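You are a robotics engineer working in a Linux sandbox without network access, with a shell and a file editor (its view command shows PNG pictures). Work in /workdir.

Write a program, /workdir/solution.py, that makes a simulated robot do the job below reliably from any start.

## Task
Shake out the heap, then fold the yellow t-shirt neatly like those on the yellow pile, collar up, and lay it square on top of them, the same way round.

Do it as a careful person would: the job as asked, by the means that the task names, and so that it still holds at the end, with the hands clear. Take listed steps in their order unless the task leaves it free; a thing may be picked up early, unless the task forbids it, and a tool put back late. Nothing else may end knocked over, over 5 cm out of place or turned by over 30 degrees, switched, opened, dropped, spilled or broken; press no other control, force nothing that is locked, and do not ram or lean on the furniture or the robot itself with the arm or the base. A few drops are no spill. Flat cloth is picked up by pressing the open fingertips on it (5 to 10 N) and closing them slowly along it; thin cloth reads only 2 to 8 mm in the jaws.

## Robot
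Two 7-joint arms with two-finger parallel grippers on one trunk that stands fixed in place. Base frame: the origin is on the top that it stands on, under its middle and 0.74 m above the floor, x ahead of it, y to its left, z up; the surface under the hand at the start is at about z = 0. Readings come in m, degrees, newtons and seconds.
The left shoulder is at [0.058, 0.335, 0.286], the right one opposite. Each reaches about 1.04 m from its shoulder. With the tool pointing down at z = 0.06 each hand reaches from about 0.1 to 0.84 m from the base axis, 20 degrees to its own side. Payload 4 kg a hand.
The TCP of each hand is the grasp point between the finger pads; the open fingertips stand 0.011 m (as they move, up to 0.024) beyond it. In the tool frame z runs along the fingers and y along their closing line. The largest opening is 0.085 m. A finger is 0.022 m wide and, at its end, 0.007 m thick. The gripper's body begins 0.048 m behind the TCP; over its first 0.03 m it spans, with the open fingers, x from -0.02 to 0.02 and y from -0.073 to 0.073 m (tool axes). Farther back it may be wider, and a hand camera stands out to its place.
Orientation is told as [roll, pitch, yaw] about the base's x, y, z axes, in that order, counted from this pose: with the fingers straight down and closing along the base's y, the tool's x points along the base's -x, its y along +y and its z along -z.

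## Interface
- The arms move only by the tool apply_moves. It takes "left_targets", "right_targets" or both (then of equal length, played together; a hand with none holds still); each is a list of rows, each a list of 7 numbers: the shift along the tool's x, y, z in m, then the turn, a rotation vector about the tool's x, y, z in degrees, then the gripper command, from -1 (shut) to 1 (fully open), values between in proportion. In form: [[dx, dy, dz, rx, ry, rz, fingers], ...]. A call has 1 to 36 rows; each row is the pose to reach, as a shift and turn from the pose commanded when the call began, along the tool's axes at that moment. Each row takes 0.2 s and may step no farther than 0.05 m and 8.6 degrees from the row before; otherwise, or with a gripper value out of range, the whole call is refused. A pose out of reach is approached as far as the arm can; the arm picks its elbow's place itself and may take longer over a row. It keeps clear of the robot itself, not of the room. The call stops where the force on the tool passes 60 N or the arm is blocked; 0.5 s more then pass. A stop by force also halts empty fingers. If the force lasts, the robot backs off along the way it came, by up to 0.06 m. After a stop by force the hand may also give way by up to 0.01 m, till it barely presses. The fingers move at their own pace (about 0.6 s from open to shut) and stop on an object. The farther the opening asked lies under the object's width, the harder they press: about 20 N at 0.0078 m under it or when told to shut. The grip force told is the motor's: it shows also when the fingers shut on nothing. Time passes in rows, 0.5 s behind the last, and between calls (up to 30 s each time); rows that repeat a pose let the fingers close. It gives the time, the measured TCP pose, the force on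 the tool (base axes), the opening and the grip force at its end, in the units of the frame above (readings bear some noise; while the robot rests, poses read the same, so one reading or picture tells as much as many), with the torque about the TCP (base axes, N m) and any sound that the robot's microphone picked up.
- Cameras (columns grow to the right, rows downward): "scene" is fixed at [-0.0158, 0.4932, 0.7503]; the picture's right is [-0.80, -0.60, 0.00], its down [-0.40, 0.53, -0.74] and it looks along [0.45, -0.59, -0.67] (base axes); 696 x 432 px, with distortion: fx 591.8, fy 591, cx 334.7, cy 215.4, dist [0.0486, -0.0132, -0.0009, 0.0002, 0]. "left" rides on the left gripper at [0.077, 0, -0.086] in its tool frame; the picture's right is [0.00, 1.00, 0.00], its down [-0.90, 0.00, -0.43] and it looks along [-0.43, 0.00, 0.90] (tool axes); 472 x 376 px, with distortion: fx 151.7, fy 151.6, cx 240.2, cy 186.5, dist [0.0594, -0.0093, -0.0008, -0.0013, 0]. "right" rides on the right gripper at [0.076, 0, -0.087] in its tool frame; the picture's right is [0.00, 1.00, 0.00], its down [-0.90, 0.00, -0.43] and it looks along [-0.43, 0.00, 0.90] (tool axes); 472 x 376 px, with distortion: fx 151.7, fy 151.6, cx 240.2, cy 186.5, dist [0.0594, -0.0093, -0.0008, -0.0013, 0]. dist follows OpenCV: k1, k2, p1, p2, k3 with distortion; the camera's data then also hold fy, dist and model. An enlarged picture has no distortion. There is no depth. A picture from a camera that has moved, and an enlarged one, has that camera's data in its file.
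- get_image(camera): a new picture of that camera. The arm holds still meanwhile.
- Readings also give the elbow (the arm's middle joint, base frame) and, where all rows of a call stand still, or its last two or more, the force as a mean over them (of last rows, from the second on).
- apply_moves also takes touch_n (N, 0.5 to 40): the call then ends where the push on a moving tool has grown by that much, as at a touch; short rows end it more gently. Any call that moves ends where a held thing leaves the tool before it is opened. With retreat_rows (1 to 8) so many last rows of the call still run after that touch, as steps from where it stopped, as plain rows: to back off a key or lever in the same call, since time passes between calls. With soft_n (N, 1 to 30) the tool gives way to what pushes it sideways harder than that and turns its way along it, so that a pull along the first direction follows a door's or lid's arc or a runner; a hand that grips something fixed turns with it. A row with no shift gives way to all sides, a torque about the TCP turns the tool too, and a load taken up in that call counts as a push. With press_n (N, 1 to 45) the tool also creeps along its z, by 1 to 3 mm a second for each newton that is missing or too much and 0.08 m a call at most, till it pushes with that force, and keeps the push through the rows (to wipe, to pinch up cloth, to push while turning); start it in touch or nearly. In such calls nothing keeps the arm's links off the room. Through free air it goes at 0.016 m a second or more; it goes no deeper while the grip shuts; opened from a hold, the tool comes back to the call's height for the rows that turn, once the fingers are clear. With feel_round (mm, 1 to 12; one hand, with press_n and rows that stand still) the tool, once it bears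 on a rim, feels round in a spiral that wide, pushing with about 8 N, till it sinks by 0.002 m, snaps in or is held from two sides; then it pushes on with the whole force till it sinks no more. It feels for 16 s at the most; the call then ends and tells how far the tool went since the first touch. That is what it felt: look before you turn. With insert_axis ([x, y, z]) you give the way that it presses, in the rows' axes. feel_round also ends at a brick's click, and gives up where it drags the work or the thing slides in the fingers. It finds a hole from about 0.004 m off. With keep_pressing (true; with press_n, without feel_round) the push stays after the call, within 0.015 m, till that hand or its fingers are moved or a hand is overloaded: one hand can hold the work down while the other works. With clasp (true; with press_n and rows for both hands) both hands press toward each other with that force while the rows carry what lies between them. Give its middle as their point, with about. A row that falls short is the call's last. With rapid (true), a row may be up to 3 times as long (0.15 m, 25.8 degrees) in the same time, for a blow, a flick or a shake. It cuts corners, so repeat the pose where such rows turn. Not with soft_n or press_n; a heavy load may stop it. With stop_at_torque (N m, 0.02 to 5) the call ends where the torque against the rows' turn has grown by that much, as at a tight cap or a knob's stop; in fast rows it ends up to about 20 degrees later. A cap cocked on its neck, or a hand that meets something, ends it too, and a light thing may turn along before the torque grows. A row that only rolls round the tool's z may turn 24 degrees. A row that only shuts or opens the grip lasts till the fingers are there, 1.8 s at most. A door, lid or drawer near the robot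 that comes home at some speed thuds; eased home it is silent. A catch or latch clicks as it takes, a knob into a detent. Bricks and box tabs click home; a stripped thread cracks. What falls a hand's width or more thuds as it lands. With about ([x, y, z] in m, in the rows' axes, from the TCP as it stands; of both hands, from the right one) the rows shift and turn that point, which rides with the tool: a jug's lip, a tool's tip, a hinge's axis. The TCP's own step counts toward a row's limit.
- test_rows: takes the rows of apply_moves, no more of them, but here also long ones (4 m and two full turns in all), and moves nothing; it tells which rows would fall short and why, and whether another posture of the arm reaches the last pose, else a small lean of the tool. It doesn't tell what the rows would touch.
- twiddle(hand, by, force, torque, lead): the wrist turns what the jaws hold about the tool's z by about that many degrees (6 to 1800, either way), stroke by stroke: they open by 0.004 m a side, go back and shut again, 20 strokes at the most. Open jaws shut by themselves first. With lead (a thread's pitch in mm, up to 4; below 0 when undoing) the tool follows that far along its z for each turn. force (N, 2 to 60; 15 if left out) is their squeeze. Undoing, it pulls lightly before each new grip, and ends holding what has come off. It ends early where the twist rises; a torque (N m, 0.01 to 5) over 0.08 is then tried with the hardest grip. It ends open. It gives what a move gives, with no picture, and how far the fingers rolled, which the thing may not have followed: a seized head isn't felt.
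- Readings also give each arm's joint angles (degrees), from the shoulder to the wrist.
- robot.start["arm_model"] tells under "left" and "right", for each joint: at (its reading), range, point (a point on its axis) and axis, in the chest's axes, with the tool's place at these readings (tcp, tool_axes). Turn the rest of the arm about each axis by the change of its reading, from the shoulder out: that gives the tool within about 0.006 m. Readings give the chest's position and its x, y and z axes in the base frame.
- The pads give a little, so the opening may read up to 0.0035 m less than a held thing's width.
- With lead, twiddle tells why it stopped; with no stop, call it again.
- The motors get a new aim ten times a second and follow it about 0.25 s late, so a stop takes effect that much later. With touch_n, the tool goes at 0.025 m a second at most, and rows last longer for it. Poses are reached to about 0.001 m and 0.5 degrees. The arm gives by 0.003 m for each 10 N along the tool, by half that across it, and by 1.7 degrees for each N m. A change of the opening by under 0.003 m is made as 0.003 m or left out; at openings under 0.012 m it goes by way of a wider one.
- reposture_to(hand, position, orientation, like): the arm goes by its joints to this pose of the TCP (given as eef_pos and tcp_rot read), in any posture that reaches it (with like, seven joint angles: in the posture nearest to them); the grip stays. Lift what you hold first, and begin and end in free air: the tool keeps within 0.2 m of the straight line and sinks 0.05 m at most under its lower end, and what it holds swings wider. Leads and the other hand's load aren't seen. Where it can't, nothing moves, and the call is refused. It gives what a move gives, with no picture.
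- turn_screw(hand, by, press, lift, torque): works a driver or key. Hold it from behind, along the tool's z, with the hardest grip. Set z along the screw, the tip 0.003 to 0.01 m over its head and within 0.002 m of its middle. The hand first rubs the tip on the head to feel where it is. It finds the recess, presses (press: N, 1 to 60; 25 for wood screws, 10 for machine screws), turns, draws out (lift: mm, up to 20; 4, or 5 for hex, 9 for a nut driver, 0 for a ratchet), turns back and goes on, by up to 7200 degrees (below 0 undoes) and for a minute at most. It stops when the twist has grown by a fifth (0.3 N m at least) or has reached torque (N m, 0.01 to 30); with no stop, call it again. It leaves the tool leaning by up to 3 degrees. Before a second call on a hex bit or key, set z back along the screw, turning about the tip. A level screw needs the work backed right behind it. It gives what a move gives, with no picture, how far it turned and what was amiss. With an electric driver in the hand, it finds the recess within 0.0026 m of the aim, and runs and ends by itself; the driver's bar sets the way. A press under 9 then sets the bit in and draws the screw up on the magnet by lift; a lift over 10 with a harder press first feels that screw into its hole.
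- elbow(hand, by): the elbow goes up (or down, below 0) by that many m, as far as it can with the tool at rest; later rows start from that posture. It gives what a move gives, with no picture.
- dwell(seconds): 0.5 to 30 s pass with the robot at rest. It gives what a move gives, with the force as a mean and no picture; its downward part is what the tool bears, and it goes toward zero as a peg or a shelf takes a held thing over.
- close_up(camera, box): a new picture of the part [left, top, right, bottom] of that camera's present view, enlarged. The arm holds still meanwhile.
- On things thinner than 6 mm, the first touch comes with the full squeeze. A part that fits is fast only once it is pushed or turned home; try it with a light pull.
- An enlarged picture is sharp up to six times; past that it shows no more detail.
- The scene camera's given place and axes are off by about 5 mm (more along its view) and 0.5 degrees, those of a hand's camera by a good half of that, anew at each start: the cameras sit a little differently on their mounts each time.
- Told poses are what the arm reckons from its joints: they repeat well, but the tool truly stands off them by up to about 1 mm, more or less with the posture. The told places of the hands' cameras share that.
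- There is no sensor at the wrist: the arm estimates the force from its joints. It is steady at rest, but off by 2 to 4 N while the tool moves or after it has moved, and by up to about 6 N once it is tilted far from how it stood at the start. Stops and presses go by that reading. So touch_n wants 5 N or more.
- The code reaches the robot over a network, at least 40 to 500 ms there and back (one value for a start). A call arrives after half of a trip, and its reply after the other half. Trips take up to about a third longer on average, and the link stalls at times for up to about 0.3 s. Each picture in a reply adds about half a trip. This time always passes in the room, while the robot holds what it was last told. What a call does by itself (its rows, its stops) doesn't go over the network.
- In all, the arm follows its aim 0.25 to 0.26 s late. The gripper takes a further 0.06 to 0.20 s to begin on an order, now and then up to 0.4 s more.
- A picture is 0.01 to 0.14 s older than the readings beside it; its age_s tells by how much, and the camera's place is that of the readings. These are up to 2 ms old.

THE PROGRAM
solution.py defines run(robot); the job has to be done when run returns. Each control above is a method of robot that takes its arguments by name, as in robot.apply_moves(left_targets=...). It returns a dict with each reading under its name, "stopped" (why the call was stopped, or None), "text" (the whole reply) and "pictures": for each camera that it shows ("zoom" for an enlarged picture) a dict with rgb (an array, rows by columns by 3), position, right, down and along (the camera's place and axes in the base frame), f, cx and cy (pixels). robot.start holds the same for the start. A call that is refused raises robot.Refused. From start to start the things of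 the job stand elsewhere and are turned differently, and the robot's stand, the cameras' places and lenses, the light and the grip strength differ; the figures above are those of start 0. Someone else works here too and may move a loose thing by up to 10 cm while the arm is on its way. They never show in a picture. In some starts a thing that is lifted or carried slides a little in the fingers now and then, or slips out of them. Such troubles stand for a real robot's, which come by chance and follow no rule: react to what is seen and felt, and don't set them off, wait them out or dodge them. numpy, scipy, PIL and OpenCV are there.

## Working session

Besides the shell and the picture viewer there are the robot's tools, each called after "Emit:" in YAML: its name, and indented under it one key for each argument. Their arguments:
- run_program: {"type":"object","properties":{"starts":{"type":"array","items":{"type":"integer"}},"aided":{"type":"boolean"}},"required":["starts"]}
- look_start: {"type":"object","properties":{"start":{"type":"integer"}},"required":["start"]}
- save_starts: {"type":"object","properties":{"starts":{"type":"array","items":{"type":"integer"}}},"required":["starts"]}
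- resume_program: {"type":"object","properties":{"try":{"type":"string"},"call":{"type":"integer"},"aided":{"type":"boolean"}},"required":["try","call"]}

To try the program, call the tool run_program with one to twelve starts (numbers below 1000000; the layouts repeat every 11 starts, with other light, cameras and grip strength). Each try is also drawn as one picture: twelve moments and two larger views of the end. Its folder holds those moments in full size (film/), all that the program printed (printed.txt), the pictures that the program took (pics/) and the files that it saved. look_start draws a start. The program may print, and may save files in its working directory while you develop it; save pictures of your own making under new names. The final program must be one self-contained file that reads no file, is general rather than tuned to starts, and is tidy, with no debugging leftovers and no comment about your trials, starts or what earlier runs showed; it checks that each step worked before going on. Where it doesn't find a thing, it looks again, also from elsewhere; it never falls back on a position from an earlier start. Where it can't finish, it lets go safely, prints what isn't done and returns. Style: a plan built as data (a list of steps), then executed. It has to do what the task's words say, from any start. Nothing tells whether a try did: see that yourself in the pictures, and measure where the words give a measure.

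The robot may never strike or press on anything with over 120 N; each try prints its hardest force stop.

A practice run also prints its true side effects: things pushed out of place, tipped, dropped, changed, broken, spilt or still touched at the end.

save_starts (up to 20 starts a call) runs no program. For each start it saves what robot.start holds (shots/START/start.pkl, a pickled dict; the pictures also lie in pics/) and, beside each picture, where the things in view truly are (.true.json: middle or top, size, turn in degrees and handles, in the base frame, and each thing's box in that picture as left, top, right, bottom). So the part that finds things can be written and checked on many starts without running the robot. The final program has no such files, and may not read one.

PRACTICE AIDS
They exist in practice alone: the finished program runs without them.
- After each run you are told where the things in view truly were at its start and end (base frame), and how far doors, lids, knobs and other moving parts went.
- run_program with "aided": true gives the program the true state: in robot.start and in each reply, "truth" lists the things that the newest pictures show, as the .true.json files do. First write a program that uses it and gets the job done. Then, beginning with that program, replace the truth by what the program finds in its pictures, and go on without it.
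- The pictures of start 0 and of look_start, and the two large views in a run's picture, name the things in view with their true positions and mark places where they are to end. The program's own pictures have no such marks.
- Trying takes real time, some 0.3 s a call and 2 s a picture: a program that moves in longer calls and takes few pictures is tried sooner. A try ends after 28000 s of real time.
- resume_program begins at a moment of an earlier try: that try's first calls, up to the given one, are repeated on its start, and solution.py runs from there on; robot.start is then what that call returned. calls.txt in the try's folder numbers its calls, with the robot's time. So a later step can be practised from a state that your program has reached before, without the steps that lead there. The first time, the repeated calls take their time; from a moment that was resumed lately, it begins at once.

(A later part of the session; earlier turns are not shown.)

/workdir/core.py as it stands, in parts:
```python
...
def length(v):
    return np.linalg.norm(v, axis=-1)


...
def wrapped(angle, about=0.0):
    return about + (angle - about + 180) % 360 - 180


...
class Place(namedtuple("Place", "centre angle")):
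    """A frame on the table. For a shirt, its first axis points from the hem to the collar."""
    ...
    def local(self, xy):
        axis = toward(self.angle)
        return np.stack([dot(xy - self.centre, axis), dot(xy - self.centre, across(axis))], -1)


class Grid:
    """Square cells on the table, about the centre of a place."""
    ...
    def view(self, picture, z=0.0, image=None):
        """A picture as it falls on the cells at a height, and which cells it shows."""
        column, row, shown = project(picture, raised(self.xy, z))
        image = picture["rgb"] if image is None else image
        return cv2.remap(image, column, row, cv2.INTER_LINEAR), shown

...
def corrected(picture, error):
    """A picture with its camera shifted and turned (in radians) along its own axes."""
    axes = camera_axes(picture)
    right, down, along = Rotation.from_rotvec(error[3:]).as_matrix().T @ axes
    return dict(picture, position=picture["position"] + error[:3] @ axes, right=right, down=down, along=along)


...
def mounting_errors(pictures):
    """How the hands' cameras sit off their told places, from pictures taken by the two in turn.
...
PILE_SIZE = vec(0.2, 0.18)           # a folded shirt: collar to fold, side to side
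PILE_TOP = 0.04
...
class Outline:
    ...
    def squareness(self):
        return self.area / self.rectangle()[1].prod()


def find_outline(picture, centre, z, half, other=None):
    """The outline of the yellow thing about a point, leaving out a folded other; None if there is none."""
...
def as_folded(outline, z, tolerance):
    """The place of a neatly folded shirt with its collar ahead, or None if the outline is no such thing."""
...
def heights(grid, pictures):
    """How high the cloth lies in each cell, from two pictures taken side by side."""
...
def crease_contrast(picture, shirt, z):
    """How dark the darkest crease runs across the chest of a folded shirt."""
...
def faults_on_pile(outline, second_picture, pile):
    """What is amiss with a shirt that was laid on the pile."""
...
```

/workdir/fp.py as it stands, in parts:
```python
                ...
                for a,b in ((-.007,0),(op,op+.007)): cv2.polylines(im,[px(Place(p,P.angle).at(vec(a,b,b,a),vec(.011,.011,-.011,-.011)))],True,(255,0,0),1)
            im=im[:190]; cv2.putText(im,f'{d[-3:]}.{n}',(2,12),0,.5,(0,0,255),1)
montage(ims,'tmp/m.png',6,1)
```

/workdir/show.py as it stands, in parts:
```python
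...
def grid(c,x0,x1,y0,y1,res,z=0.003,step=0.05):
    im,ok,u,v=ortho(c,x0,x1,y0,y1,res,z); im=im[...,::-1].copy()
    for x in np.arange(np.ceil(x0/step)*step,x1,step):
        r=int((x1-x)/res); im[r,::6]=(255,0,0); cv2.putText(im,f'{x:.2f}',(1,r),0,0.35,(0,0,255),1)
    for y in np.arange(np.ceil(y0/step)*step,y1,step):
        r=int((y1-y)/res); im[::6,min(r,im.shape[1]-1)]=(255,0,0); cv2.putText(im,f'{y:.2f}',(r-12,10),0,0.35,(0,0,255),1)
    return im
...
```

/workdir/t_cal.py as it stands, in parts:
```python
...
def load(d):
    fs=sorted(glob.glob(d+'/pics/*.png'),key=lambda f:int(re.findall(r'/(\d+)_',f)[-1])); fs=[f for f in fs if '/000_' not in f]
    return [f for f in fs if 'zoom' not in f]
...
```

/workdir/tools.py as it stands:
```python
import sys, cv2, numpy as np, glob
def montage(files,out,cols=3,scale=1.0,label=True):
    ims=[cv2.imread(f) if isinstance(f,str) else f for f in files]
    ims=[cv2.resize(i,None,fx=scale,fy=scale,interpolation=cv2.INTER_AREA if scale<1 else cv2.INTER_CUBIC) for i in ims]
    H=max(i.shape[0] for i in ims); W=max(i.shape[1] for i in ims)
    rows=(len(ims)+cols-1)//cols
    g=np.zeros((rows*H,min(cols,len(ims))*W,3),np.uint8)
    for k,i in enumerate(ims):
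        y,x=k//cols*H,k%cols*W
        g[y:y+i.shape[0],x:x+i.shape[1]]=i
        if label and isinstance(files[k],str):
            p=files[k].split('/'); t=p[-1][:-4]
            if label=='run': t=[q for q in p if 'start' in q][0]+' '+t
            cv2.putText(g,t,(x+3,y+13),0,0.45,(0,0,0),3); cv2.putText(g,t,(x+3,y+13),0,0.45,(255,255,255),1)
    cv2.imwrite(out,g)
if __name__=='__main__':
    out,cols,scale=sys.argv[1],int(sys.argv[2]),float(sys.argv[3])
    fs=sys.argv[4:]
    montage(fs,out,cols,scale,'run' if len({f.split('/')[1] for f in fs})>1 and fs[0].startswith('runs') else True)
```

Emit:
run_program:
  starts: [197,198,199,200,201,202,203,204,205,206,207,208]

```text
start 197: the program ran to its end; ended at 346 s after 131 calls; force stops 0; side effects: none; picture: runs/035_start197/film.png
truly, at the start (base frame, m): yellow t-shirt middle [0.228, -0.189, 0.035], its own corners (two of the hem, then the upper outer ends) [[0.207, -0.1, 0.015], [0.194, -0.184, 0.002], [0.156, -0.259, 0.001], [0.318, -0.15, 0.004]], the middle of its top edge [0.269, -0.275, 0.004], 22% lying open; folded yellow t-shirt middle [0.361, 0.22, 0.03], turned -83.0 degrees; folded yellow t-shirt middle [0.355, 0.227, 0.01], turned -85.0 degrees; steel collar middle [0.298, -0.37, 0.006], turned -94.0 degrees; moistener leaflet middle [0.521, -0.495, 0.133], turned -90.0 degrees
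truly, at the end (base frame, m): yellow t-shirt middle [0.354, 0.212, 0.056], its own corners (two of the hem, then the upper outer ends) [[0.41, 0.267, 0.05], [0.441, 0.191, 0.054], [0.353, 0.138, 0.049], [0.329, 0.264, 0.05]], the middle of its top edge [0.44, 0.223, 0.042], 26% lying open; folded yellow t-shirt middle [0.361, 0.22, 0.03], turned -83.0 degrees; folded yellow t-shirt middle [0.355, 0.227, 0.01], turned -85.0 degrees; steel collar middle [0.298, -0.37, 0.006], turned -94.0 degrees; white roller middle [0.256, -0.5, 0.022], turned 1.0 degrees; moistener foot middle [0.188, -0.37, 0.008], turned -90.0 degrees; blue well middle [0.173, -0.5, 0.026], turned -87.0 degrees; roller chock middle [0.258, -0.5, 0.006], turned -90.0 degrees; felt wick middle [0.333, -0.5, 0.009], turned -90.0 degrees; moistener leaflet middle [0.521, -0.495, 0.133], turned -90.0 degrees

start 198: the program ran to its end; ended at 412 s after 165 calls; force stops 0; side effects: none; picture: runs/035_start198/film.png
truly, at the start (base frame, m): yellow t-shirt middle [0.273, -0.249, 0.03], its own corners (two of the hem, then the upper outer ends) [[0.254, -0.194, 0.002], [0.319, -0.184, 0.002], [0.352, -0.245, 0.002], [0.246, -0.274, 0.001]], the middle of its top edge [0.325, -0.247, 0.038], 21% lying open; steel collar middle [0.348, -0.42, 0.006], turned -94.0 degrees; folded yellow t-shirt middle [0.256, 0.16, 0.03], turned -82.0 degrees; moistener leaflet middle [0.571, -0.545, 0.133], turned -90.0 degrees; folded yellow t-shirt middle [0.25, 0.167, 0.01], turned -85.0 degrees; moistener foot middle [0.238, -0.42, 0.008], turned -90.0 degrees; felt wick middle [0.383, -0.55, 0.009], turned -90.0 degrees; white roller middle [0.306, -0.55, 0.022], turned 1.0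 degrees; roller chock middle [0.308, -0.55, 0.006], turned -90.0 degrees
truly, at the end (base frame, m): yellow t-shirt middle [0.245, 0.155, 0.056], its own corners (two of the hem, then the upper outer ends) [[0.322, 0.227, 0.053], [0.349, 0.127, 0.048], [0.239, 0.12, 0.046], [0.181, 0.171, 0.051]], the middle of its top edge [0.333, 0.176, 0.054], 28% lying open; folded yellow t-shirt middle [0.256, 0.16, 0.03], turned -82.0 degrees; folded yellow t-shirt middle [0.25, 0.167, 0.01], turned -85.0 degrees; moistener foot middle [0.238, -0.42, 0.008], turned -90.0 degrees; steel collar middle [0.348, -0.42, 0.006], turned -94.0 degrees; white roller middle [0.306, -0.55, 0.022], turned 1.0 degrees; blue well middle [0.223, -0.55, 0.026], turned -87.0 degrees; roller chock middle [0.308, -0.55, 0.006], turned -90.0 degrees; felt wick middle [0.383, -0.55, 0.009], turned -90.0 degrees

start 199: the program ran to its end; ended at 1217 s after 502 calls; force stops 0; side effects: none; picture: runs/035_start199/film.png
truly, at the start (base frame, m): yellow t-shirt middle [0.273, 0.051, 0.03], its own corners (two of the hem, then the upper outer ends) [[0.254, 0.106, 0.002], [0.32, 0.116, 0.002], [0.353, 0.055, 0.002], [0.246, 0.026, 0.001]], the middle of its top edge [0.325, 0.053, 0.038], 21% lying open; folded yellow t-shirt middle [0.244, 0.489, 0.03], turned -119.0 degrees; folded yellow t-shirt middle [0.236, 0.497, 0.01], turned -122.0 degrees; steel collar middle [0.348, -0.12, 0.006], turned -94.0 degrees; moistener foot middle [0.238, -0.12, 0.008], turned -90.0 degrees; moistener leaflet middle [0.572, -0.245, 0.133], turned -90.0 degrees; white roller middle [0.306, -0.25, 0.022], turned 1.0 degrees
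truly, at the end (base frame, m): yellow t-shirt middle [0.241, 0.491, 0.057], its own corners (two of the hem, then the upper outer ends) [[0.349, 0.494, 0.05], [0.307, 0.413, 0.049], [0.192, 0.447, 0.05], [0.247, 0.548, 0.053]], the middle of its top edge [0.31, 0.441, 0.052], 27% lying open; folded yellow t-shirt middle [0.245, 0.488, 0.03], turned -119.0 degrees; folded yellow t-shirt middle [0.236, 0.497, 0.01], turned -122.0 degrees; blue cloth middle [0.309, -0.412, 0.027], its own corners [[0.264, -0.399, 0.005], [0.306, -0.516, 0.006], [0.268, -0.431, 0.049], [0.284, -0.315, 0.014]], 22% lying open; white roller middle [0.306, -0.25, 0.022], turned 1.0 degrees; green tray middle [0.322, -0.432, 0.011], turned -98.0 degrees; blue well middle [0.223, -0.25, 0.026], turned -87.0 degrees; roller chock middle [0.308, -0.25, 0.006], turned -90.0 degrees; felt wick middle [0.383, -0.25, 0.009], turned -90.0 degrees
Could not see that it lies smooth and square (the shirt on the pile is creased). Going back to: shake out the heap.
Could not see that it lies smooth and square (the shirt on the pile is lumpy). Going back to: shake out the heap.

start 200: the program ran to its end; ended at 421 s after 177 calls; force stops 0; side effects: none; picture: runs/035_start200/film.png
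truly, at the start (base frame, m): yellow t-shirt middle [-0.108, -0.232, 0.035], its own corners (two of the hem, then the upper outer ends) [[-0.156, -0.31, 0.015], [-0.088, -0.26, 0.002], [-0.008, -0.234, 0.001], [-0.2, -0.197, 0.004]], the middle of its top edge [-0.077, -0.143, 0.004], 22% lying open
truly, at the end (base frame, m): yellow t-shirt middle [0.134, 0.112, 0.056], its own corners (two of the hem, then the upper outer ends) [[0.219, 0.047, 0.049], [0.153, 0.01, 0.052], [0.081, 0.096, 0.05], [0.176, 0.164, 0.052]], the middle of its top edge [0.187, 0.04, 0.053], 26% lying open; folded yellow t-shirt middle [0.14, 0.105, 0.03], turned -149.0 degrees; folded yellow t-shirt middle [0.139, 0.114, 0.01], turned -152.0 degrees; cap plate middle [0.251, 0.499, 0.005], turned -49.0 degrees; cap plate middle [0.209, 0.541, 0.005], turned -41.0 degrees; guide fence middle [0.322, 0.569, 0.008], turned -40.0 degrees

start 201: the program ran to its end; ended at 437 s after 178 calls; force stops 0; side effects: none; picture: runs/035_start201/film.png
truly, at the start (base frame, m): yellow t-shirt middle [-0.097, -0.229, 0.03], its own corners (two of the hem, then the upper outer ends) [[-0.124, -0.281, 0.002], [-0.177, -0.242, 0.002], [-0.156, -0.176, 0.002], [-0.061, -0.231, 0.001]], the middle of its top edge [-0.135, -0.194, 0.038], 20% lying open
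truly, at the end (base frame, m): yellow t-shirt middle [0.154, 0.148, 0.058], its own corners (two of the hem, then the upper outer ends) [[0.242, 0.132, 0.049], [0.189, 0.076, 0.05], [0.124, 0.115, 0.05], [0.175, 0.182, 0.05]], the middle of its top edge [0.215, 0.093, 0.044], 23% lying open; folded yellow t-shirt middle [0.159, 0.14, 0.03], turned -129.0 degrees; folded yellow t-shirt middle [0.159, 0.148, 0.01], turned -132.0 degrees; cap plate middle [0.251, 0.499, 0.005], turned -49.0 degrees; cap plate middle [0.209, 0.541, 0.005], turned -41.0 degrees; guide fence middle [0.322, 0.569, 0.008], turned -40.0 degrees

start 202: the program ran to its end; ended at 277 s after 138 calls; force stops 0; side effects: none; picture: runs/035_start202/film.png
truly, at the start (base frame, m): yellow t-shirt middle [0.287, -0.241, 0.035], its own corners (two of the hem, then the upper outer ends) [[0.309, -0.33, 0.015], [0.322, -0.246, 0.002], [0.359, -0.171, 0.001], [0.198, -0.28, 0.004]], the middle of its top edge [0.247, -0.155, 0.004], 22% lying open; folded yellow t-shirt middle [0.172, 0.154, 0.03], turned -87.0 degrees; folded yellow t-shirt middle [0.166, 0.158, 0.01], turned -89.0 degrees; steel collar middle [0.348, -0.42, 0.006], turned -94.0 degrees; moistener leaflet middle [0.571, -0.545, 0.133], turned -90.0 degrees; moistener foot middle [0.238, -0.42, 0.008], turned -90.0 degrees; felt wick middle [0.383, -0.55, 0.009], turned -90.0 degrees
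truly, at the end (base frame, m): yellow t-shirt middle [0.164, 0.152, 0.057], its own corners (two of the hem, then the upper outer ends) [[0.219, 0.197, 0.042], [0.237, 0.124, 0.042], [0.154, 0.081, 0.05], [0.175, 0.223, 0.061]], the middle of its top edge [0.248, 0.163, 0.045], 24% lying open; folded yellow t-shirt middle [0.172, 0.154, 0.03], turned -87.0 degrees; folded yellow t-shirt middle [0.166, 0.158, 0.01], turned -89.0 degrees; moistener foot middle [0.238, -0.42, 0.008], turned -90.0 degrees; steel collar middle [0.348, -0.42, 0.006], turned -94.0 degrees; white roller middle [0.306, -0.55, 0.022], turned 1.0 degrees; blue well middle [0.223, -0.55, 0.026], turned -87.0 degrees; roller chock middle [0.308, -0.55, 0.006], turned -90.0 degrees; felt wick middle [0.383, -0.55, 0.009], turned -90.0 degrees

start 203: the program ran to its end; ended at 1561 s after 568 calls; force stops 0; side effects: none; picture: runs/035_start203/film.png
truly, at the start (base frame, m): yellow t-shirt middle [0.278, -0.239, 0.035], its own corners (two of the hem, then the upper outer ends) [[0.257, -0.15, 0.015], [0.244, -0.234, 0.002], [0.206, -0.309, 0.001], [0.368, -0.2, 0.004]], the middle of its top edge [0.319, -0.325, 0.004], 22% lying open; folded yellow t-shirt middle [0.232, 0.144, 0.03], turned -112.0 degrees; folded yellow t-shirt middle [0.224, 0.15, 0.01], turned -115.0 degrees; steel collar middle [0.348, -0.42, 0.006], turned -94.0 degrees; moistener leaflet middle [0.571, -0.545, 0.133], turned -90.0 degrees; moistener foot middle [0.238, -0.42, 0.008], turned -90.0 degrees
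truly, at the end (base frame, m): yellow t-shirt middle [0.223, 0.145, 0.057], its own corners (two of the hem, then the upper outer ends) [[0.324, 0.148, 0.056], [0.29, 0.06, 0.049], [0.189, 0.118, 0.05], [0.269, 0.181, 0.053]], the middle of its top edge [0.295, 0.104, 0.051], 25% lying open; folded yellow t-shirt middle [0.232, 0.144, 0.03], turned -112.0 degrees; folded yellow t-shirt middle [0.224, 0.15, 0.01], turned -115.0 degrees; moistener foot middle [0.238, -0.42, 0.008], turned -90.0 degrees; steel collar middle [0.348, -0.42, 0.006], turned -94.0 degrees; white roller middle [0.306, -0.55, 0.022], turned 1.0 degrees; blue well middle [0.223, -0.55, 0.026], turned -87.0 degrees; roller chock middle [0.308, -0.55, 0.006], turned -90.0 degrees; felt wick middle [0.383, -0.55, 0.009], turned -90.0 degrees
Could not see that it lies smooth and square (the shirt on the pile is lumpy). Going back to: shake out the heap.
Could not see that it lies smooth and square (the shirt on the pile is lumpy). Going back to: shake out the heap.
Could not see that it lies smooth and square (the shirt on the pile is lumpy). Going back to: shake out the heap.

start 204: the program ran to its end; ended at 1363 s after 538 calls; force stops 0; side effects: none; picture: runs/035_start204/film.png
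truly, at the start (base frame, m): yellow t-shirt middle [0.243, -0.181, 0.03], its own corners (two of the hem, then the upper outer ends) [[0.262, -0.237, 0.002], [0.196, -0.246, 0.002], [0.163, -0.185, 0.002], [0.27, -0.156, 0.001]], the middle of its top edge [0.191, -0.183, 0.038], 20% lying open; folded yellow t-shirt middle [0.312, 0.201, 0.03], turned -78.0 degrees; folded yellow t-shirt middle [0.305, 0.208, 0.01], turned -81.0 degrees
truly, at the end (base frame, m): yellow t-shirt middle [0.305, 0.195, 0.056], its own corners (two of the hem, then the upper outer ends) [[0.352, 0.27, 0.044], [0.389, 0.179, 0.043], [0.326, 0.185, 0.046], [0.29, 0.245, 0.054]], the middle of its top edge [0.389, 0.22, 0.042], 27% lying open; folded yellow t-shirt middle [0.312, 0.201, 0.03], turned -78.0 degrees; folded yellow t-shirt middle [0.305, 0.208, 0.01], turned -81.0 degrees; steel collar middle [0.298, -0.37, 0.006], turned -94.0 degrees; white roller middle [0.256, -0.5, 0.022], turned 1.0 degrees; moistener foot middle [0.188, -0.37, 0.008], turned -90.0 degrees; blue well middle [0.173, -0.5, 0.026], turned -87.0 degrees; roller chock middle [0.258, -0.5, 0.006], turned -90.0 degrees; felt wick middle [0.333, -0.5, 0.009], turned -90.0 degrees; moistener leaflet middle [0.521, -0.495, 0.133], turned -90.0 degrees
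Could not see that it lies smooth and square (the shirt on the pile is lumpy). Going back to: shake out the heap.
Could not take up the folded shirt (a hand has lost its cloth). Going back to: see that the shirt is folded.
Could not see that the shirt is folded (the shirt is not folded neatly). Going back to: spread the shirt face down.

start 205: the program ran to its end; ended at 486 s after 202 calls; force stops 0; side effects: none; picture: runs/035_start205/film.png
truly, at the start (base frame, m): yellow t-shirt middle [0.243, -0.181, 0.03], its own corners (two of the hem, then the upper outer ends) [[0.262, -0.237, 0.002], [0.196, -0.246, 0.002], [0.163, -0.185, 0.002], [0.27, -0.156, 0.001]], the middle of its top edge [0.191, -0.183, 0.038], 20% lying open; folded yellow t-shirt middle [0.373, 0.265, 0.03], turned -59.0 degrees; folded yellow t-shirt middle [0.364, 0.265, 0.01], turned -62.0 degrees; steel collar middle [0.298, -0.37, 0.006], turned -94.0 degrees; moistener leaflet middle [0.521, -0.495, 0.133], turned -90.0 degrees
truly, at the end (base frame, m): yellow t-shirt middle [0.368, 0.264, 0.057], its own corners (two of the hem, then the upper outer ends) [[0.412, 0.319, 0.049], [0.423, 0.263, 0.048], [0.388, 0.264, 0.056], [0.34, 0.3, 0.05]], the middle of its top edge [0.449, 0.322, 0.042], 28% lying open; folded yellow t-shirt middle [0.373, 0.265, 0.03], turned -59.0 degrees; folded yellow t-shirt middle [0.364, 0.265, 0.01], turned -62.0 degrees; steel collar middle [0.298, -0.37, 0.006], turned -94.0 degrees; white roller middle [0.256, -0.5, 0.022], turned 1.0 degrees; moistener foot middle [0.188, -0.37, 0.008], turned -90.0 degrees; blue well middle [0.173, -0.5, 0.026], turned -87.0 degrees; felt wick middle [0.333, -0.5, 0.009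], turned -90.0 degrees; roller chock middle [0.258, -0.5, 0.006], turned -90.0 degrees; moistener leaflet middle [0.521, -0.495, 0.133], turned -90.0 degrees

start 206: the program ran to its end; ended at 2231 s after 940 calls; force stops 0; side effects: none; picture: runs/035_start206/film.png
truly, at the start (base frame, m): yellow t-shirt middle [0.223, -0.199, 0.03], its own corners (two of the hem, then the upper outer ends) [[0.204, -0.144, 0.002], [0.27, -0.134, 0.002], [0.302, -0.195, 0.002], [0.196, -0.224, 0.001]], the middle of its top edge [0.275, -0.197, 0.038], 21% lying open; folded yellow t-shirt middle [0.315, 0.254, 0.03], turned -70.0 degrees; folded yellow t-shirt middle [0.307, 0.26, 0.01], turned -73.0 degrees; steel collar middle [0.298, -0.37, 0.006], turned -94.0 degrees
truly, at the end (base frame, m): yellow t-shirt middle [0.307, 0.25, 0.058], its own corners (two of the hem, then the upper outer ends) [[0.365, 0.317, 0.046], [0.388, 0.237, 0.048], [0.315, 0.199, 0.049], [0.289, 0.313, 0.05]], the middle of its top edge [0.387, 0.261, 0.042], 25% lying open; folded yellow t-shirt middle [0.315, 0.254, 0.03], turned -70.0 degrees; folded yellow t-shirt middle [0.307, 0.26, 0.01], turned -73.0 degrees
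Could not see that it lies smooth and square (the shirt on the pile is lumpy). Going back to: shake out the heap.
Could not see that it lies smooth and square (the shirt on the pile is lumpy). Going back to: shake out the heap.
Could not see that it lies smooth and square (the shirt on the pile is lumpy). Going back to: shake out the heap.
Could not see that it lies smooth and square (the shirt on the pile is lumpy). Going back to: shake out the heap.
Not done: see that it lies smooth and square (the shirt on the pile is lumpy and creased).

start 207: the program ran to its end; ended at 412 s after 179 calls; force stops 0; side effects: none; picture: runs/035_start207/film.png
truly, at the start (base frame, m): yellow t-shirt middle [0.288, 0.059, 0.035], its own corners (two of the hem, then the upper outer ends) [[0.309, -0.03, 0.015], [0.322, 0.054, 0.002], [0.36, 0.129, 0.001], [0.198, 0.02, 0.004]], the middle of its top edge [0.247, 0.145, 0.004], 22% lying open; steel collar middle [0.348, -0.12, 0.006], turned -94.0 degrees; folded yellow t-shirt middle [0.176, 0.514, 0.03], turned -96.0 degrees; moistener foot middle [0.238, -0.12, 0.008], turned -90.0 degrees; folded yellow t-shirt middle [0.17, 0.519, 0.01], turned -99.0 degrees; moistener leaflet middle [0.572, -0.245, 0.133], turned -90.0 degrees; white roller middle [0.306, -0.25, 0.022], turned 1.0 degrees; felt wick middle [0.383, -0.25, 0.009], turned -90.0 degrees; roller chock middle [0.308, -0.25, 0.006], turned -90.0 degrees; blue well middle [0.223, -0.25, 0.026], turned -87.0 degrees
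truly, at the end (base frame, m): yellow t-shirt middle [0.166, 0.517, 0.058], its own corners (two of the hem, then the upper outer ends) [[0.24, 0.54, 0.053], [0.242, 0.463, 0.046], [0.162, 0.491, 0.057], [0.145, 0.573, 0.05]], the middle of its top edge [0.244, 0.517, 0.043], 24% lying open; folded yellow t-shirt middle [0.176, 0.514, 0.03], turned -96.0 degrees; folded yellow t-shirt middle [0.17, 0.519, 0.01], turned -99.0 degrees; blue cloth middle [0.303, -0.414, 0.029], its own corners [[0.263, -0.399, 0.005], [0.306, -0.514, 0.007], [0.25, -0.428, 0.044], [0.272, -0.324, 0.016]], 20% lying open; white roller middle [0.306, -0.25, 0.022], turned 1.0 degrees; green tray middle [0.296, -0.443, 0.011], turned -83.0 degrees; blue well middle [0.223, -0.25, 0.026], turned -87.0 degrees; roller chock middle [0.308, -0.25, 0.006], turned -90.0 degrees; felt wick middle [0.383, -0.25, 0.009], turned -90.0 degrees

start 208: the program ran to its end; ended at 650 s after 266 calls; force stops 0; side effects: none; picture: runs/035_start208/film.png
truly, at the start (base frame, m): yellow t-shirt middle [0.228, -0.189, 0.035], its own corners (two of the hem, then the upper outer ends) [[0.207, -0.1, 0.015], [0.194, -0.184, 0.002], [0.156, -0.259, 0.001], [0.318, -0.15, 0.004]], the middle of its top edge [0.269, -0.275, 0.004], 22% lying open; folded yellow t-shirt middle [0.361, 0.22, 0.03], turned -83.0 degrees; folded yellow t-shirt middle [0.355, 0.227, 0.01], turned -85.0 degrees; steel collar middle [0.298, -0.37, 0.006], turned -94.0 degrees
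truly, at the end (base frame, m): yellow t-shirt middle [0.355, 0.217, 0.056], its own corners (two of the hem, then the upper outer ends) [[0.429, 0.276, 0.047], [0.437, 0.19, 0.051], [0.349, 0.15, 0.049], [0.352, 0.263, 0.055]], the middle of its top edge [0.445, 0.22, 0.043], 26% lying open; folded yellow t-shirt middle [0.361, 0.22, 0.03], turned -83.0 degrees; folded yellow t-shirt middle [0.355, 0.227, 0.01], turned -85.0 degrees; steel collar middle [0.298, -0.37, 0.006], turned -94.0 degrees; white roller middle [0.256, -0.5, 0.022], turned 1.0 degrees; moistener foot middle [0.188, -0.37, 0.008], turned -90.0 degrees; blue well middle [0.173, -0.5, 0.026], turned -87.0 degrees; felt wick middle [0.333, -0.5, 0.009], turned -90.0 degrees; roller chock middle [0.258, -0.5, 0.006], turned -90.0 degrees; moistener leaflet middle [0.521, -0.495, 0.133], turned -90.0 degrees
Could not take up the folded shirt (a hand has lost its cloth). Going back to: see that the shirt is folded.
Could not see that the shirt is folded (the shirt is not folded neatly). Going back to: spread the shirt face down.
```

```bash
cd /workdir; cat t_fin.py; ls runs/035_start206 runs/035_start206/film; ls runs/035_start206/pics | tail -5; tail -5 runs/035_start206/calls.txt | cut -c1-250; for k in $(seq 197 208); do stat -c '%y' runs/035_start$k/printed.txt; done
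```

```text
"""finals: picture | height map, with measures"""
import sys,glob,pickle,re,geo
from core import *
from tools import montage
ims=[]; keep=[]
for run in sys.argv[1:]:
  for d in sorted(glob.glob(f'runs/{run}_start*')):
    n=0; step=''; zs=sorted(glob.glob(d+'/pics/*_zoom.png')); Z=[geo.load(f) for f in zs]
    for l in open(d+'/log.txt'):
        if l.startswith('== STEP'): step=l[8:]
        if l.startswith('< as_folded') and step.startswith(('find the pile')): v=[float(x) for x in re.findall(r'-?\d+\.?\d*',l)]; pile=Place(vec(*v[:2]),v[2])
        if l.startswith('< look'):
            n+=1
            if step.startswith('see that it lies'):
                pic,target,radius,z,t=pickle.load(open(f'{d}/o{n:02d}.pkl','rb'))
                i=[k for k,p in enumerate(Z) if p['rgb'].shape==pic['rgb'].shape and (p['rgb']==pic['rgb']).all()][0]
                if i+1>=len(Z): continue
                raw=Z[i]; A=camera_axes(raw); err=np.r_[A@(pic['position']-raw['position']),Rotation.from_matrix((camera_axes(pic)@A.T).T).as_rotvec()]
                b=corrected(Z[i+1],err)
                if length(b['position']-pic['position'])>.11: continue
                keep.append((d[5:]+f'.{n}',pic,b,pile,t))
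pickle.dump(keep,open('tmp/finals.pkl','wb'))
for name,pic,b,pile,t in keep:
    o=find_outline(pic,pile.centre,.055,.27); grid=Grid(pile,.11,.001); inset=(PILE_SIZE/2-abs(pile.local(grid.xy))).min(-1); H=heights(grid,(pic,b))-PILE_TOP; th=H[inset>.028]
    loc=pile.local(o.edge); top=as_folded(o,.06,.03)
    print(name,t['top_z'],'q98 %.3f med %.3f'%(np.quantile(th,.98),np.median(th)),'cr %.3f'%crease_contrast(pic,pile,.065),'sq %.2f'%o.squareness(),'over',(loc.max(0)-PILE_SIZE/2).round(3),(-loc.min(0)-PILE_SIZE/2).round(3),top and round(wrapped(top.angle-pile.angle)),faults_on_pile(o,b,pile))
    im=np.ascontiguousarray(grid.view(pic,.06)[0][::-1,::-1,::-1]); cv2.putText(im,f"{name[9:]} {t['top_z']}",(2,14),0,.45,(255,255,255),1)
    ims+=[im,cv2.applyColorMap(np.clip(H[::-1,::-1]/.055*255,0,255).astype('u1'),cv2.COLORMAP_JET)]
montage(ims,'tmp/m.png',8,.9)
runs/035_start206:
calls.txt
film
film.png
pics
printed.txt
solution.py

runs/035_start206/film:
00_0s.png
01_87s.png
02_134s.png
03_219s.png
04_350s.png
05_543s.png
06_757s.png
07_1042s.png
08_1287s.png
09_1592s.png
10_1859s.png
11_2231s.png
988_zoom.png
998_right.json
998_right.png
999_zoom.json
999_zoom.png
936 2227.4 s apply_moves
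937 2227.5 s get_image
938 2227.8 s close_up
939 2229.8 s apply_moves
940 2231.3 s apply_moves
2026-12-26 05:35:22.779816773 +0000
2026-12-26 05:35:23.790925080 +0000
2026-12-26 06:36:13.873192035 +0000
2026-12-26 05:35:56.773907516 +0000
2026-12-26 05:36:01.369080340 +0000
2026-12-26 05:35:25.859120784 +0000
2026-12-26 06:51:56.209221171 +0000
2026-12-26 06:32:58.353641995 +0000
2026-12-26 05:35:58.594710947 +0000
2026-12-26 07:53:47.068987039 +0000
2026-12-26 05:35:26.674110734 +0000
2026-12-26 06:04:47.953133724 +0000
```

```bash
cd /workdir; export OMP_NUM_THREADS=1 OPENBLAS_NUM_THREADS=1; cat geo.py | head -30; ls runs/035_start197/pics | head -40; cat runs/035_start197/pics/$(ls runs/035_start197/pics | grep zoom.json | head -1)
```

```text
import json, cv2, numpy as np
def load(f):
    c=json.load(open(f[:-4]+'.json')); c['rgb']=cv2.imread(f)[...,::-1].copy()
    for k in ('position','right','down','along'): c[k]=np.array(c[k])
    return c
def project(c,P):
    d=P-c['position']; z=d@c['along']; zz=np.maximum(z,1e-3)
    x=d@c['right']/zz; y=d@c['down']/zz
    r2=x*x+y*y
    if 'dist' in c:
        k1,k2,p1,p2,_=c['dist']; r2c=np.minimum(r2,4.5); k=1+k1*r2c+k2*r2c*r2c
        x,y=x*k+2*p1*x*y+p2*(r2+2*x*x), y*k+p1*(r2+2*y*y)+2*p2*x*y
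    u=c['f']*x+c['cx']; v=c.get('fy',c['f'])*y+c['cy']
    bad=(z<0.01)|(r2>4.5)
    return np.where(bad,-99,u),np.where(bad,-99,v)
def ortho(c,x0,x1,y0,y1,res,z=0.):
    xs=np.arange(x1,x0,-res); ys=np.arange(y1,y0,-res)
    X,Y=np.meshgrid(xs,ys,indexing='ij')
    u,v=project(c,np.stack([X,Y,np.full_like(X,z)],-1))
    im=cv2.remap(c['rgb'],u.astype('f4'),v.astype('f4'),cv2.INTER_LINEAR)
    H,W=c['rgb'].shape[:2]
    return im,(u>=0)&(u<W-1)&(v>=0)&(v<H-1),u,v
000_left.json
000_left.png
000_right.json
000_right.png
000_scene.json
000_scene.png
005_left.json
005_left.png
006_right.json
006_right.png
008_left.json
008_left.png
009_right.json
009_right.png
012_left.json
012_left.png
013_right.json
013_right.png
015_left.json
015_left.png
016_right.json
016_right.png
018_left.json
018_left.png
020_right.json
020_right.png
023_left.json
023_left.png
024_zoom.json
024_zoom.png
026_right.json
026_right.png
027_zoom.json
027_zoom.png
040_right.json
040_right.png
041_zoom.json
041_zoom.png
054_right.json
054_right.png
{"position": [0.3839, 0.2182, 0.4296], "right": [0.1108, -0.9939, -0.0049], "down": [-0.8944, -0.1019, 0.4354], "along": [-0.4332, -0.044, -0.9002], "f": 380.2, "cx": 239.7, "cy": 382.3, "age_s": 0.05}
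```

```bash
cd /workdir; export OMP_NUM_THREADS=1 OPENBLAS_NUM_THREADS=1
cat > t_f2.py <<'E'
"""finals of self-contained runs"""
import sys,glob,pickle,re,geo,os
from core import *
from tools import montage
import multiprocessing as mp
def one(d):
    fs=sorted(glob.glob(d+'/pics/*.png'),key=lambda f:int(os.path.basename(f).split('_')[0]))[3:]
    err=mounting_errors([geo.load(f) for f in fs[:10]])
    Z=[]
    for a,b in zip(fs,fs[1:]):
        if b.endswith('zoom.png'):
            h=int(a.endswith('right.png')); Z.append((os.path.basename(b)[:-9],h,corrected(geo.load(b),err[h])))
    # pile
    def aimed(p,z):
        H,W=p['rgb'].shape[:2]; r=p['along']+p['right']*(W/2-p['cx'])/p['f']+p['down']*(H/2-p['cy'])/p['f']
        return (p['position']+r*(z-p['position'][2])/r[2])[:2]
    pile=None; out=[]
    for i,(n,h,p) in enumerate(Z):
        if pile is None:
            o=find_outline(p,aimed(p,.03),.03,.27); pile=o and as_folded(o,PILE_TOP,.04) or None
            continue
        if i+1<len(Z) and Z[i+1][1]==h and abs(length(Z[i+1][2]['position']-p['position'])-.08)<.01 and length(aimed(p,.04)-pile.centre)<.07:
            out.append((d[5:]+'.'+n,p,Z[i+1][2],pile,Z))
    return [o[:4] for o in out],(d,Z,pile)
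if __name__=='__main__':
    ds=[d for run in sys.argv[1:] for d in sorted(glob.glob(f'runs/{run}_start*'))]
    res=mp.Pool(2).map(one,ds,1); keep=[k for r in res for k in r[0]]
    pickle.dump(keep,open('tmp/finals2.pkl','wb')); pickle.dump([r[1] for r in res],open('tmp/zooms.pkl','wb'))
    ims=[]
    for name,pic,b,pile in keep:
        o=find_outline(pic,pile.centre,.055,.27); grid=Grid(pile,.11,.001); inset=(PILE_SIZE/2-abs(pile.local(grid.xy))).min(-1); H=heights(grid,(pic,b))-PILE_TOP; th=H[inset>.028]
        loc=pile.local(o.edge); top=as_folded(o,.06,.03)
        print(name,'q98 %.3f med %.3f'%(np.quantile(th,.98),np.median(th)),'cr %.3f'%crease_contrast(pic,pile,.065),'sq %.2f'%o.squareness(),'over',(loc.max(0)-PILE_SIZE/2).round(3),(-loc.min(0)-PILE_SIZE/2).round(3),top and round(wrapped(top.angle-pile.angle)),faults_on_pile(o,b,pile))
        im=np.ascontiguousarray(Grid(pile,.125,.00114).view(pic,.06)[0][::-1,::-1,::-1][:220,:220]); cv2.putText(im,f"{name[9:]}",(2,14),0,.45,(255,255,255),1)
        ims+=[im,cv2.applyColorMap(np.clip(H[::-1,::-1][:220,:220]/.055*255,0,255).astype('u1'),cv2.COLORMAP_JET)]
    montage(ims,'tmp/m.png',8,.95)
E
time python3 t_f2.py 035
```

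```text
035_start197.156 q98 0.042 med 0.036 cr 0.109 sq 0.89 over [-0.008 -0.004] [-0.005  0.003] 2 []
035_start198.194 q98 0.044 med 0.030 cr 0.067 sq 0.89 over [-0.004  0.003] [-0.003  0.01 ] 6 []
035_start199.198 q98 0.044 med 0.034 cr 0.162 sq 0.88 over [-0.001  0.008] [-0.008 -0.004] -3 ['creased']
035_start199.414 q98 0.046 med 0.036 cr 0.060 sq 0.86 over [0.001 0.006] [-0.006 -0.005] -5 ['lumpy']
035_start199.552 q98 0.040 med 0.034 cr 0.066 sq 0.89 over [-0.003  0.005] [-0.01   0.004] -3 []
035_start200.206 q98 0.038 med 0.032 cr 0.055 sq 0.89 over [-0.002 -0.001] [-0.009 -0.002] 1 []
035_start201.208 q98 0.040 med 0.032 cr 0.071 sq 0.90 over [-0.009 -0.007] [-0.01  -0.008] 0 []
035_start202.162 q98 0.040 med 0.032 cr 0.043 sq 0.89 over [-0.009 -0.001] [-0.008 -0.003] 1 []
035_start203.195 q98 0.050 med 0.036 cr 0.071 sq 0.88 over [-0.007  0.   ] [-0.006 -0.   ] -3 ['too small', 'lumpy']
035_start203.345 q98 0.048 med 0.036 cr 0.051 sq 0.88 over [-0.012 -0.003] [-0.004  0.004] 0 ['lumpy']
035_start203.477 q98 0.048 med 0.034 cr 0.048 sq 0.87 over [-0.01  -0.006] [-0.011 -0.   ] -2 ['lumpy']
035_start203.623 q98 0.040 med 0.030 cr 0.093 sq 0.88 over [-0.009  0.001] [-0.008  0.   ] -2 []
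035_start204.173 q98 0.048 med 0.034 cr 0.154 sq 0.89 over [-0.01  -0.004] [-0.01   0.002] 2 ['lumpy']
035_start204.590 q98 0.042 med 0.032 cr 0.039 sq 0.89 over [-0.008  0.003] [-0.007  0.007] 2 []
035_start205.235 q98 0.044 med 0.034 cr 0.035 sq 0.89 over [0.006 0.005] [-0.009 -0.002] 1 []
035_start206.220 q98 0.050 med 0.038 cr 0.086 sq 0.88 over [-0.008 -0.003] [-0.01   0.003] 0 ['lumpy']
035_start206.406 q98 0.052 med 0.040 cr 0.051 sq 0.83 over [-0.009  0.01 ] [ 0.008 -0.005] -3 ['lumpy']
035_start206.688 q98 0.046 med 0.030 cr 0.062 sq 0.87 over [-0.007  0.   ] [-0.012  0.004] 2 ['lumpy']
035_start206.863 q98 0.052 med 0.038 cr 0.140 sq 0.90 over [-0.01  -0.002] [-0.008 -0.004] 3 ['lumpy']
035_start206.999 q98 0.050 med 0.034 cr 0.261 sq 0.88 over [-0.01  -0.003] [-0.008 -0.001] 0 ['lumpy', 'creased']
035_start207.208 q98 0.044 med 0.034 cr 0.081 sq 0.87 over [-0.012 -0.   ] [-0.002 -0.002] 3 []
035_start208.305 q98 0.042 med 0.030 cr 0.104 sq 0.90 over [-0.011  0.001] [-0.009  0.001] -1 []
real	0m38.609s
user	0m50.758s
sys	0m3.982s
```

View /workdir/tmp/m.png

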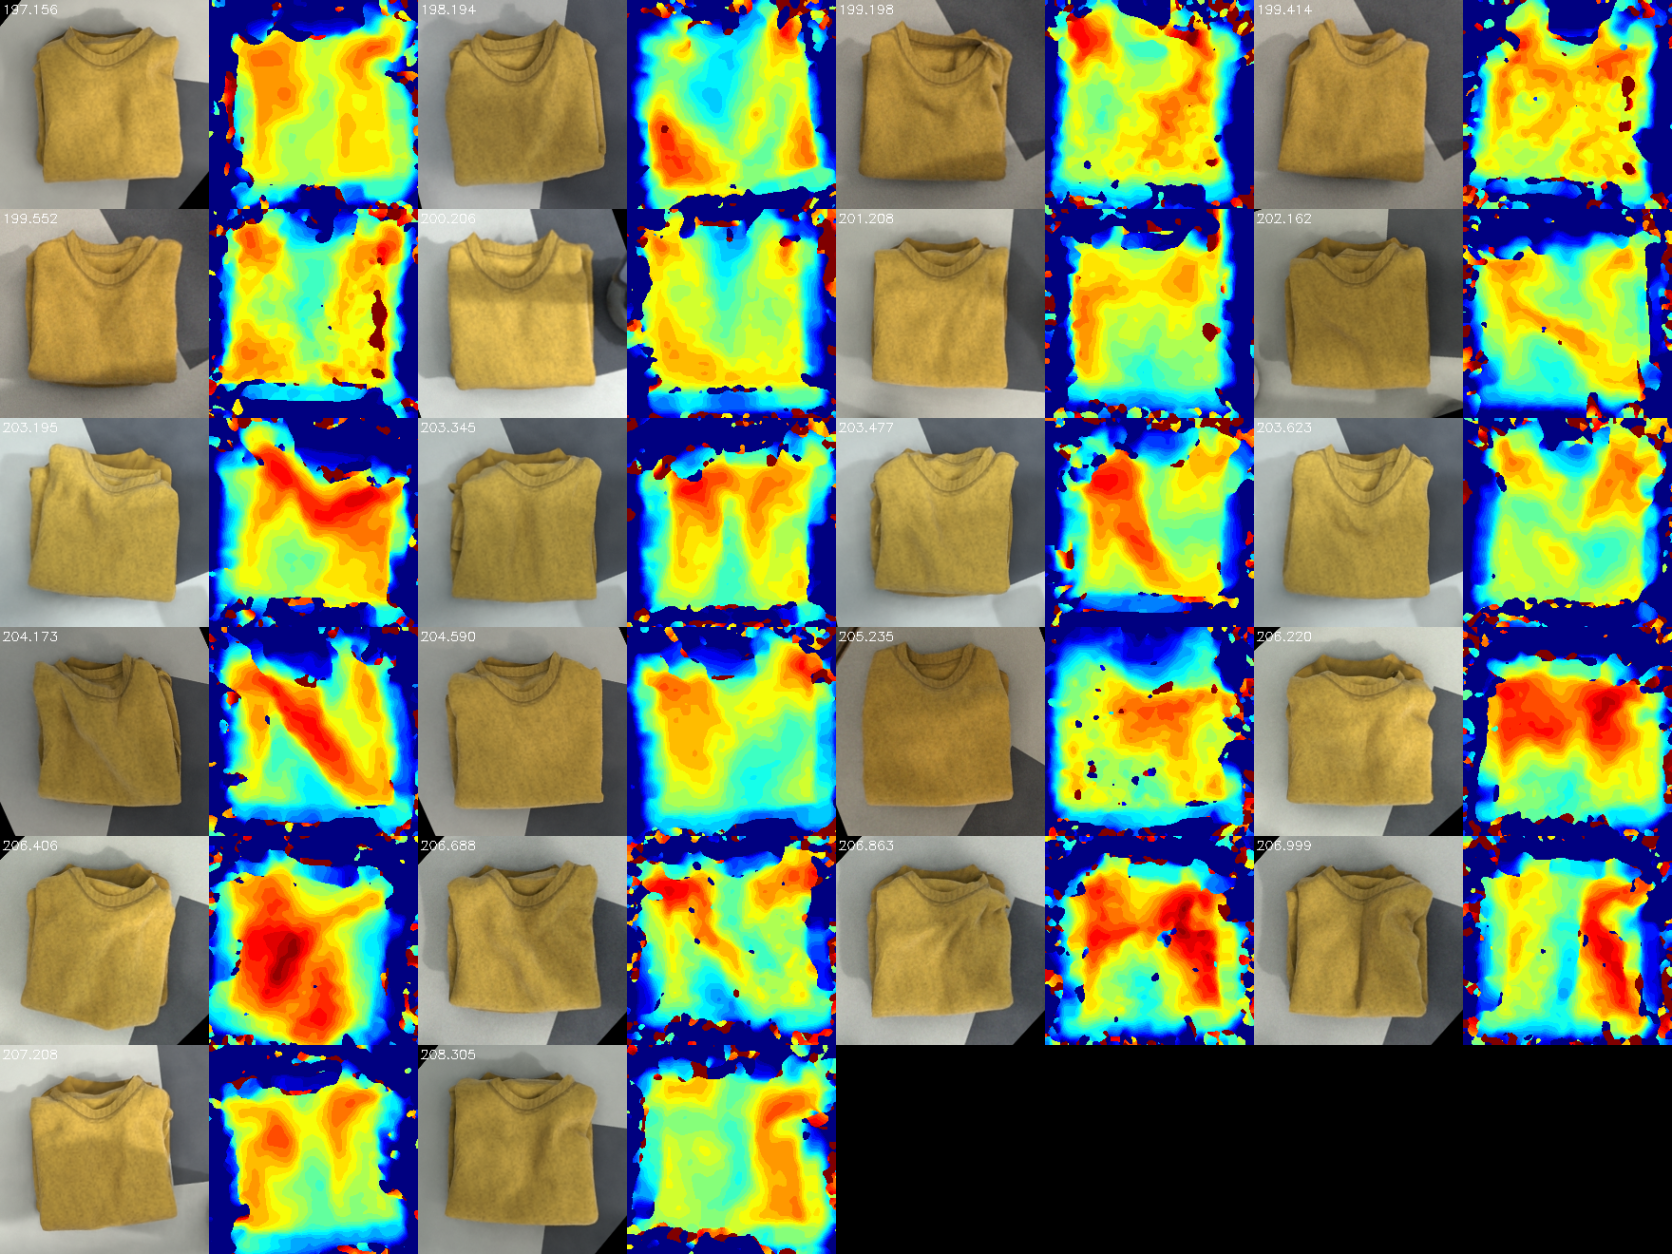

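View /workdir/runs/035_start206/film.png

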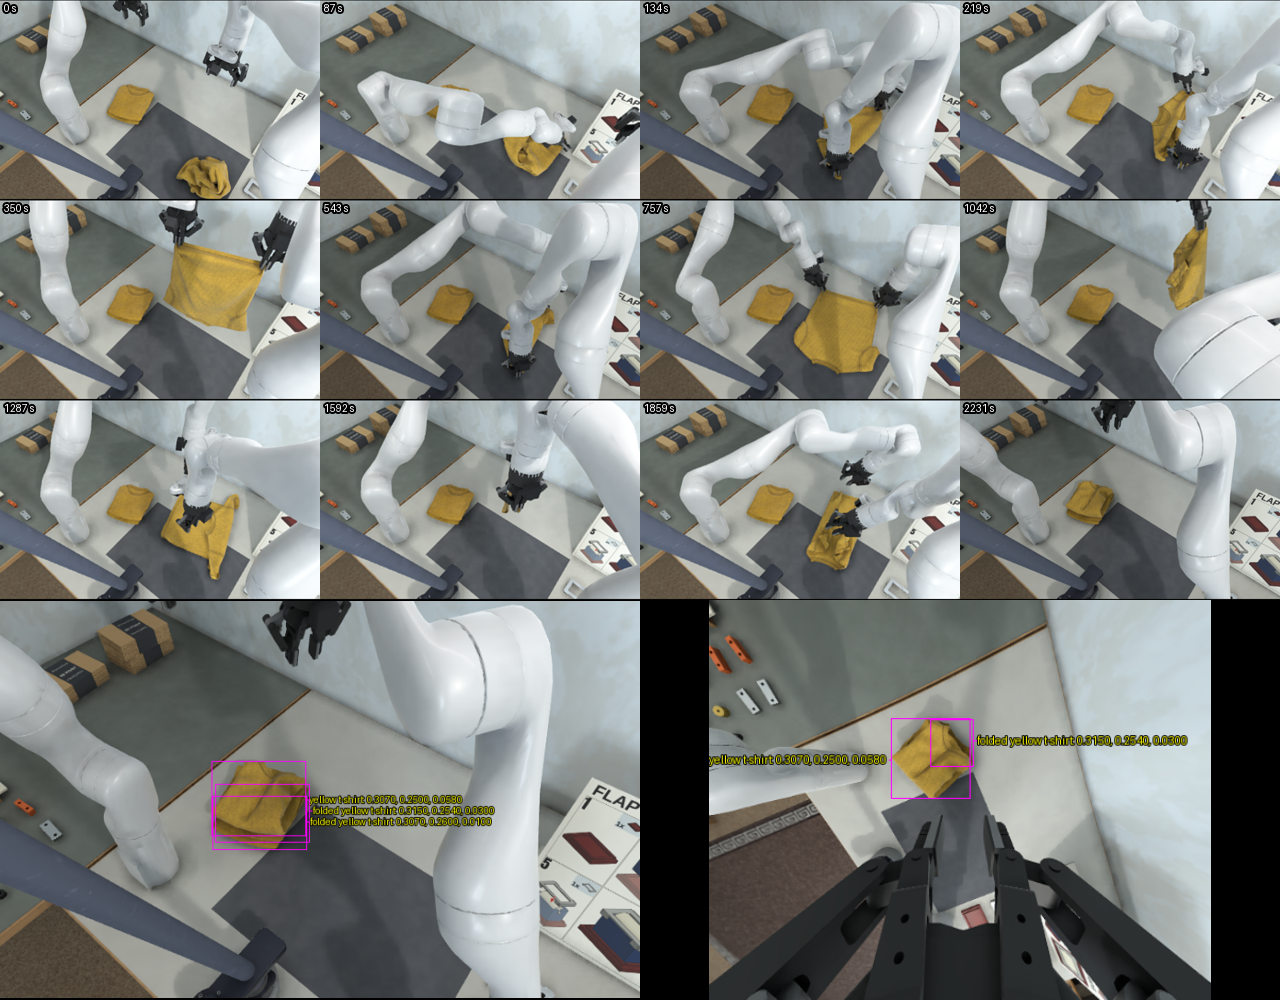

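```bash
cd /workdir; export OMP_NUM_THREADS=1 OPENBLAS_NUM_THREADS=1
cat > t_zs.py <<'E'
"""all zooms of a self-contained start, seen from above"""
import sys,pickle
from core import *
from tools import montage
def aimed(p,z):
    H,W=p['rgb'].shape[:2]; r=p['along']+p['right']*(W/2-p['cx'])/p['f']+p['down']*(H/2-p['cy'])/p['f']
    return (p['position']+r*(z-p['position'][2])/r[2])[:2]
if __name__=='__main__':
  ims=[]
  for d,Z,pile in pickle.load(open('tmp/zooms.pkl','rb')):
    if d[-3:] not in sys.argv[1:]: continue
    for n,h,p in Z:
        im=np.ascontiguousarray(Grid(Place(aimed(p,0),0),.27,.003).view(p,.005)[0][::-1,::-1,::-1]); cv2.putText(im,f"{d[-3:]}.{n}",(2,14),0,.45,(255,255,255),1); ims.append(im)
  montage(ims,'tmp/m.png',10,.95)
E
python3 t_zs.py 206
```

```text
(no output)
```

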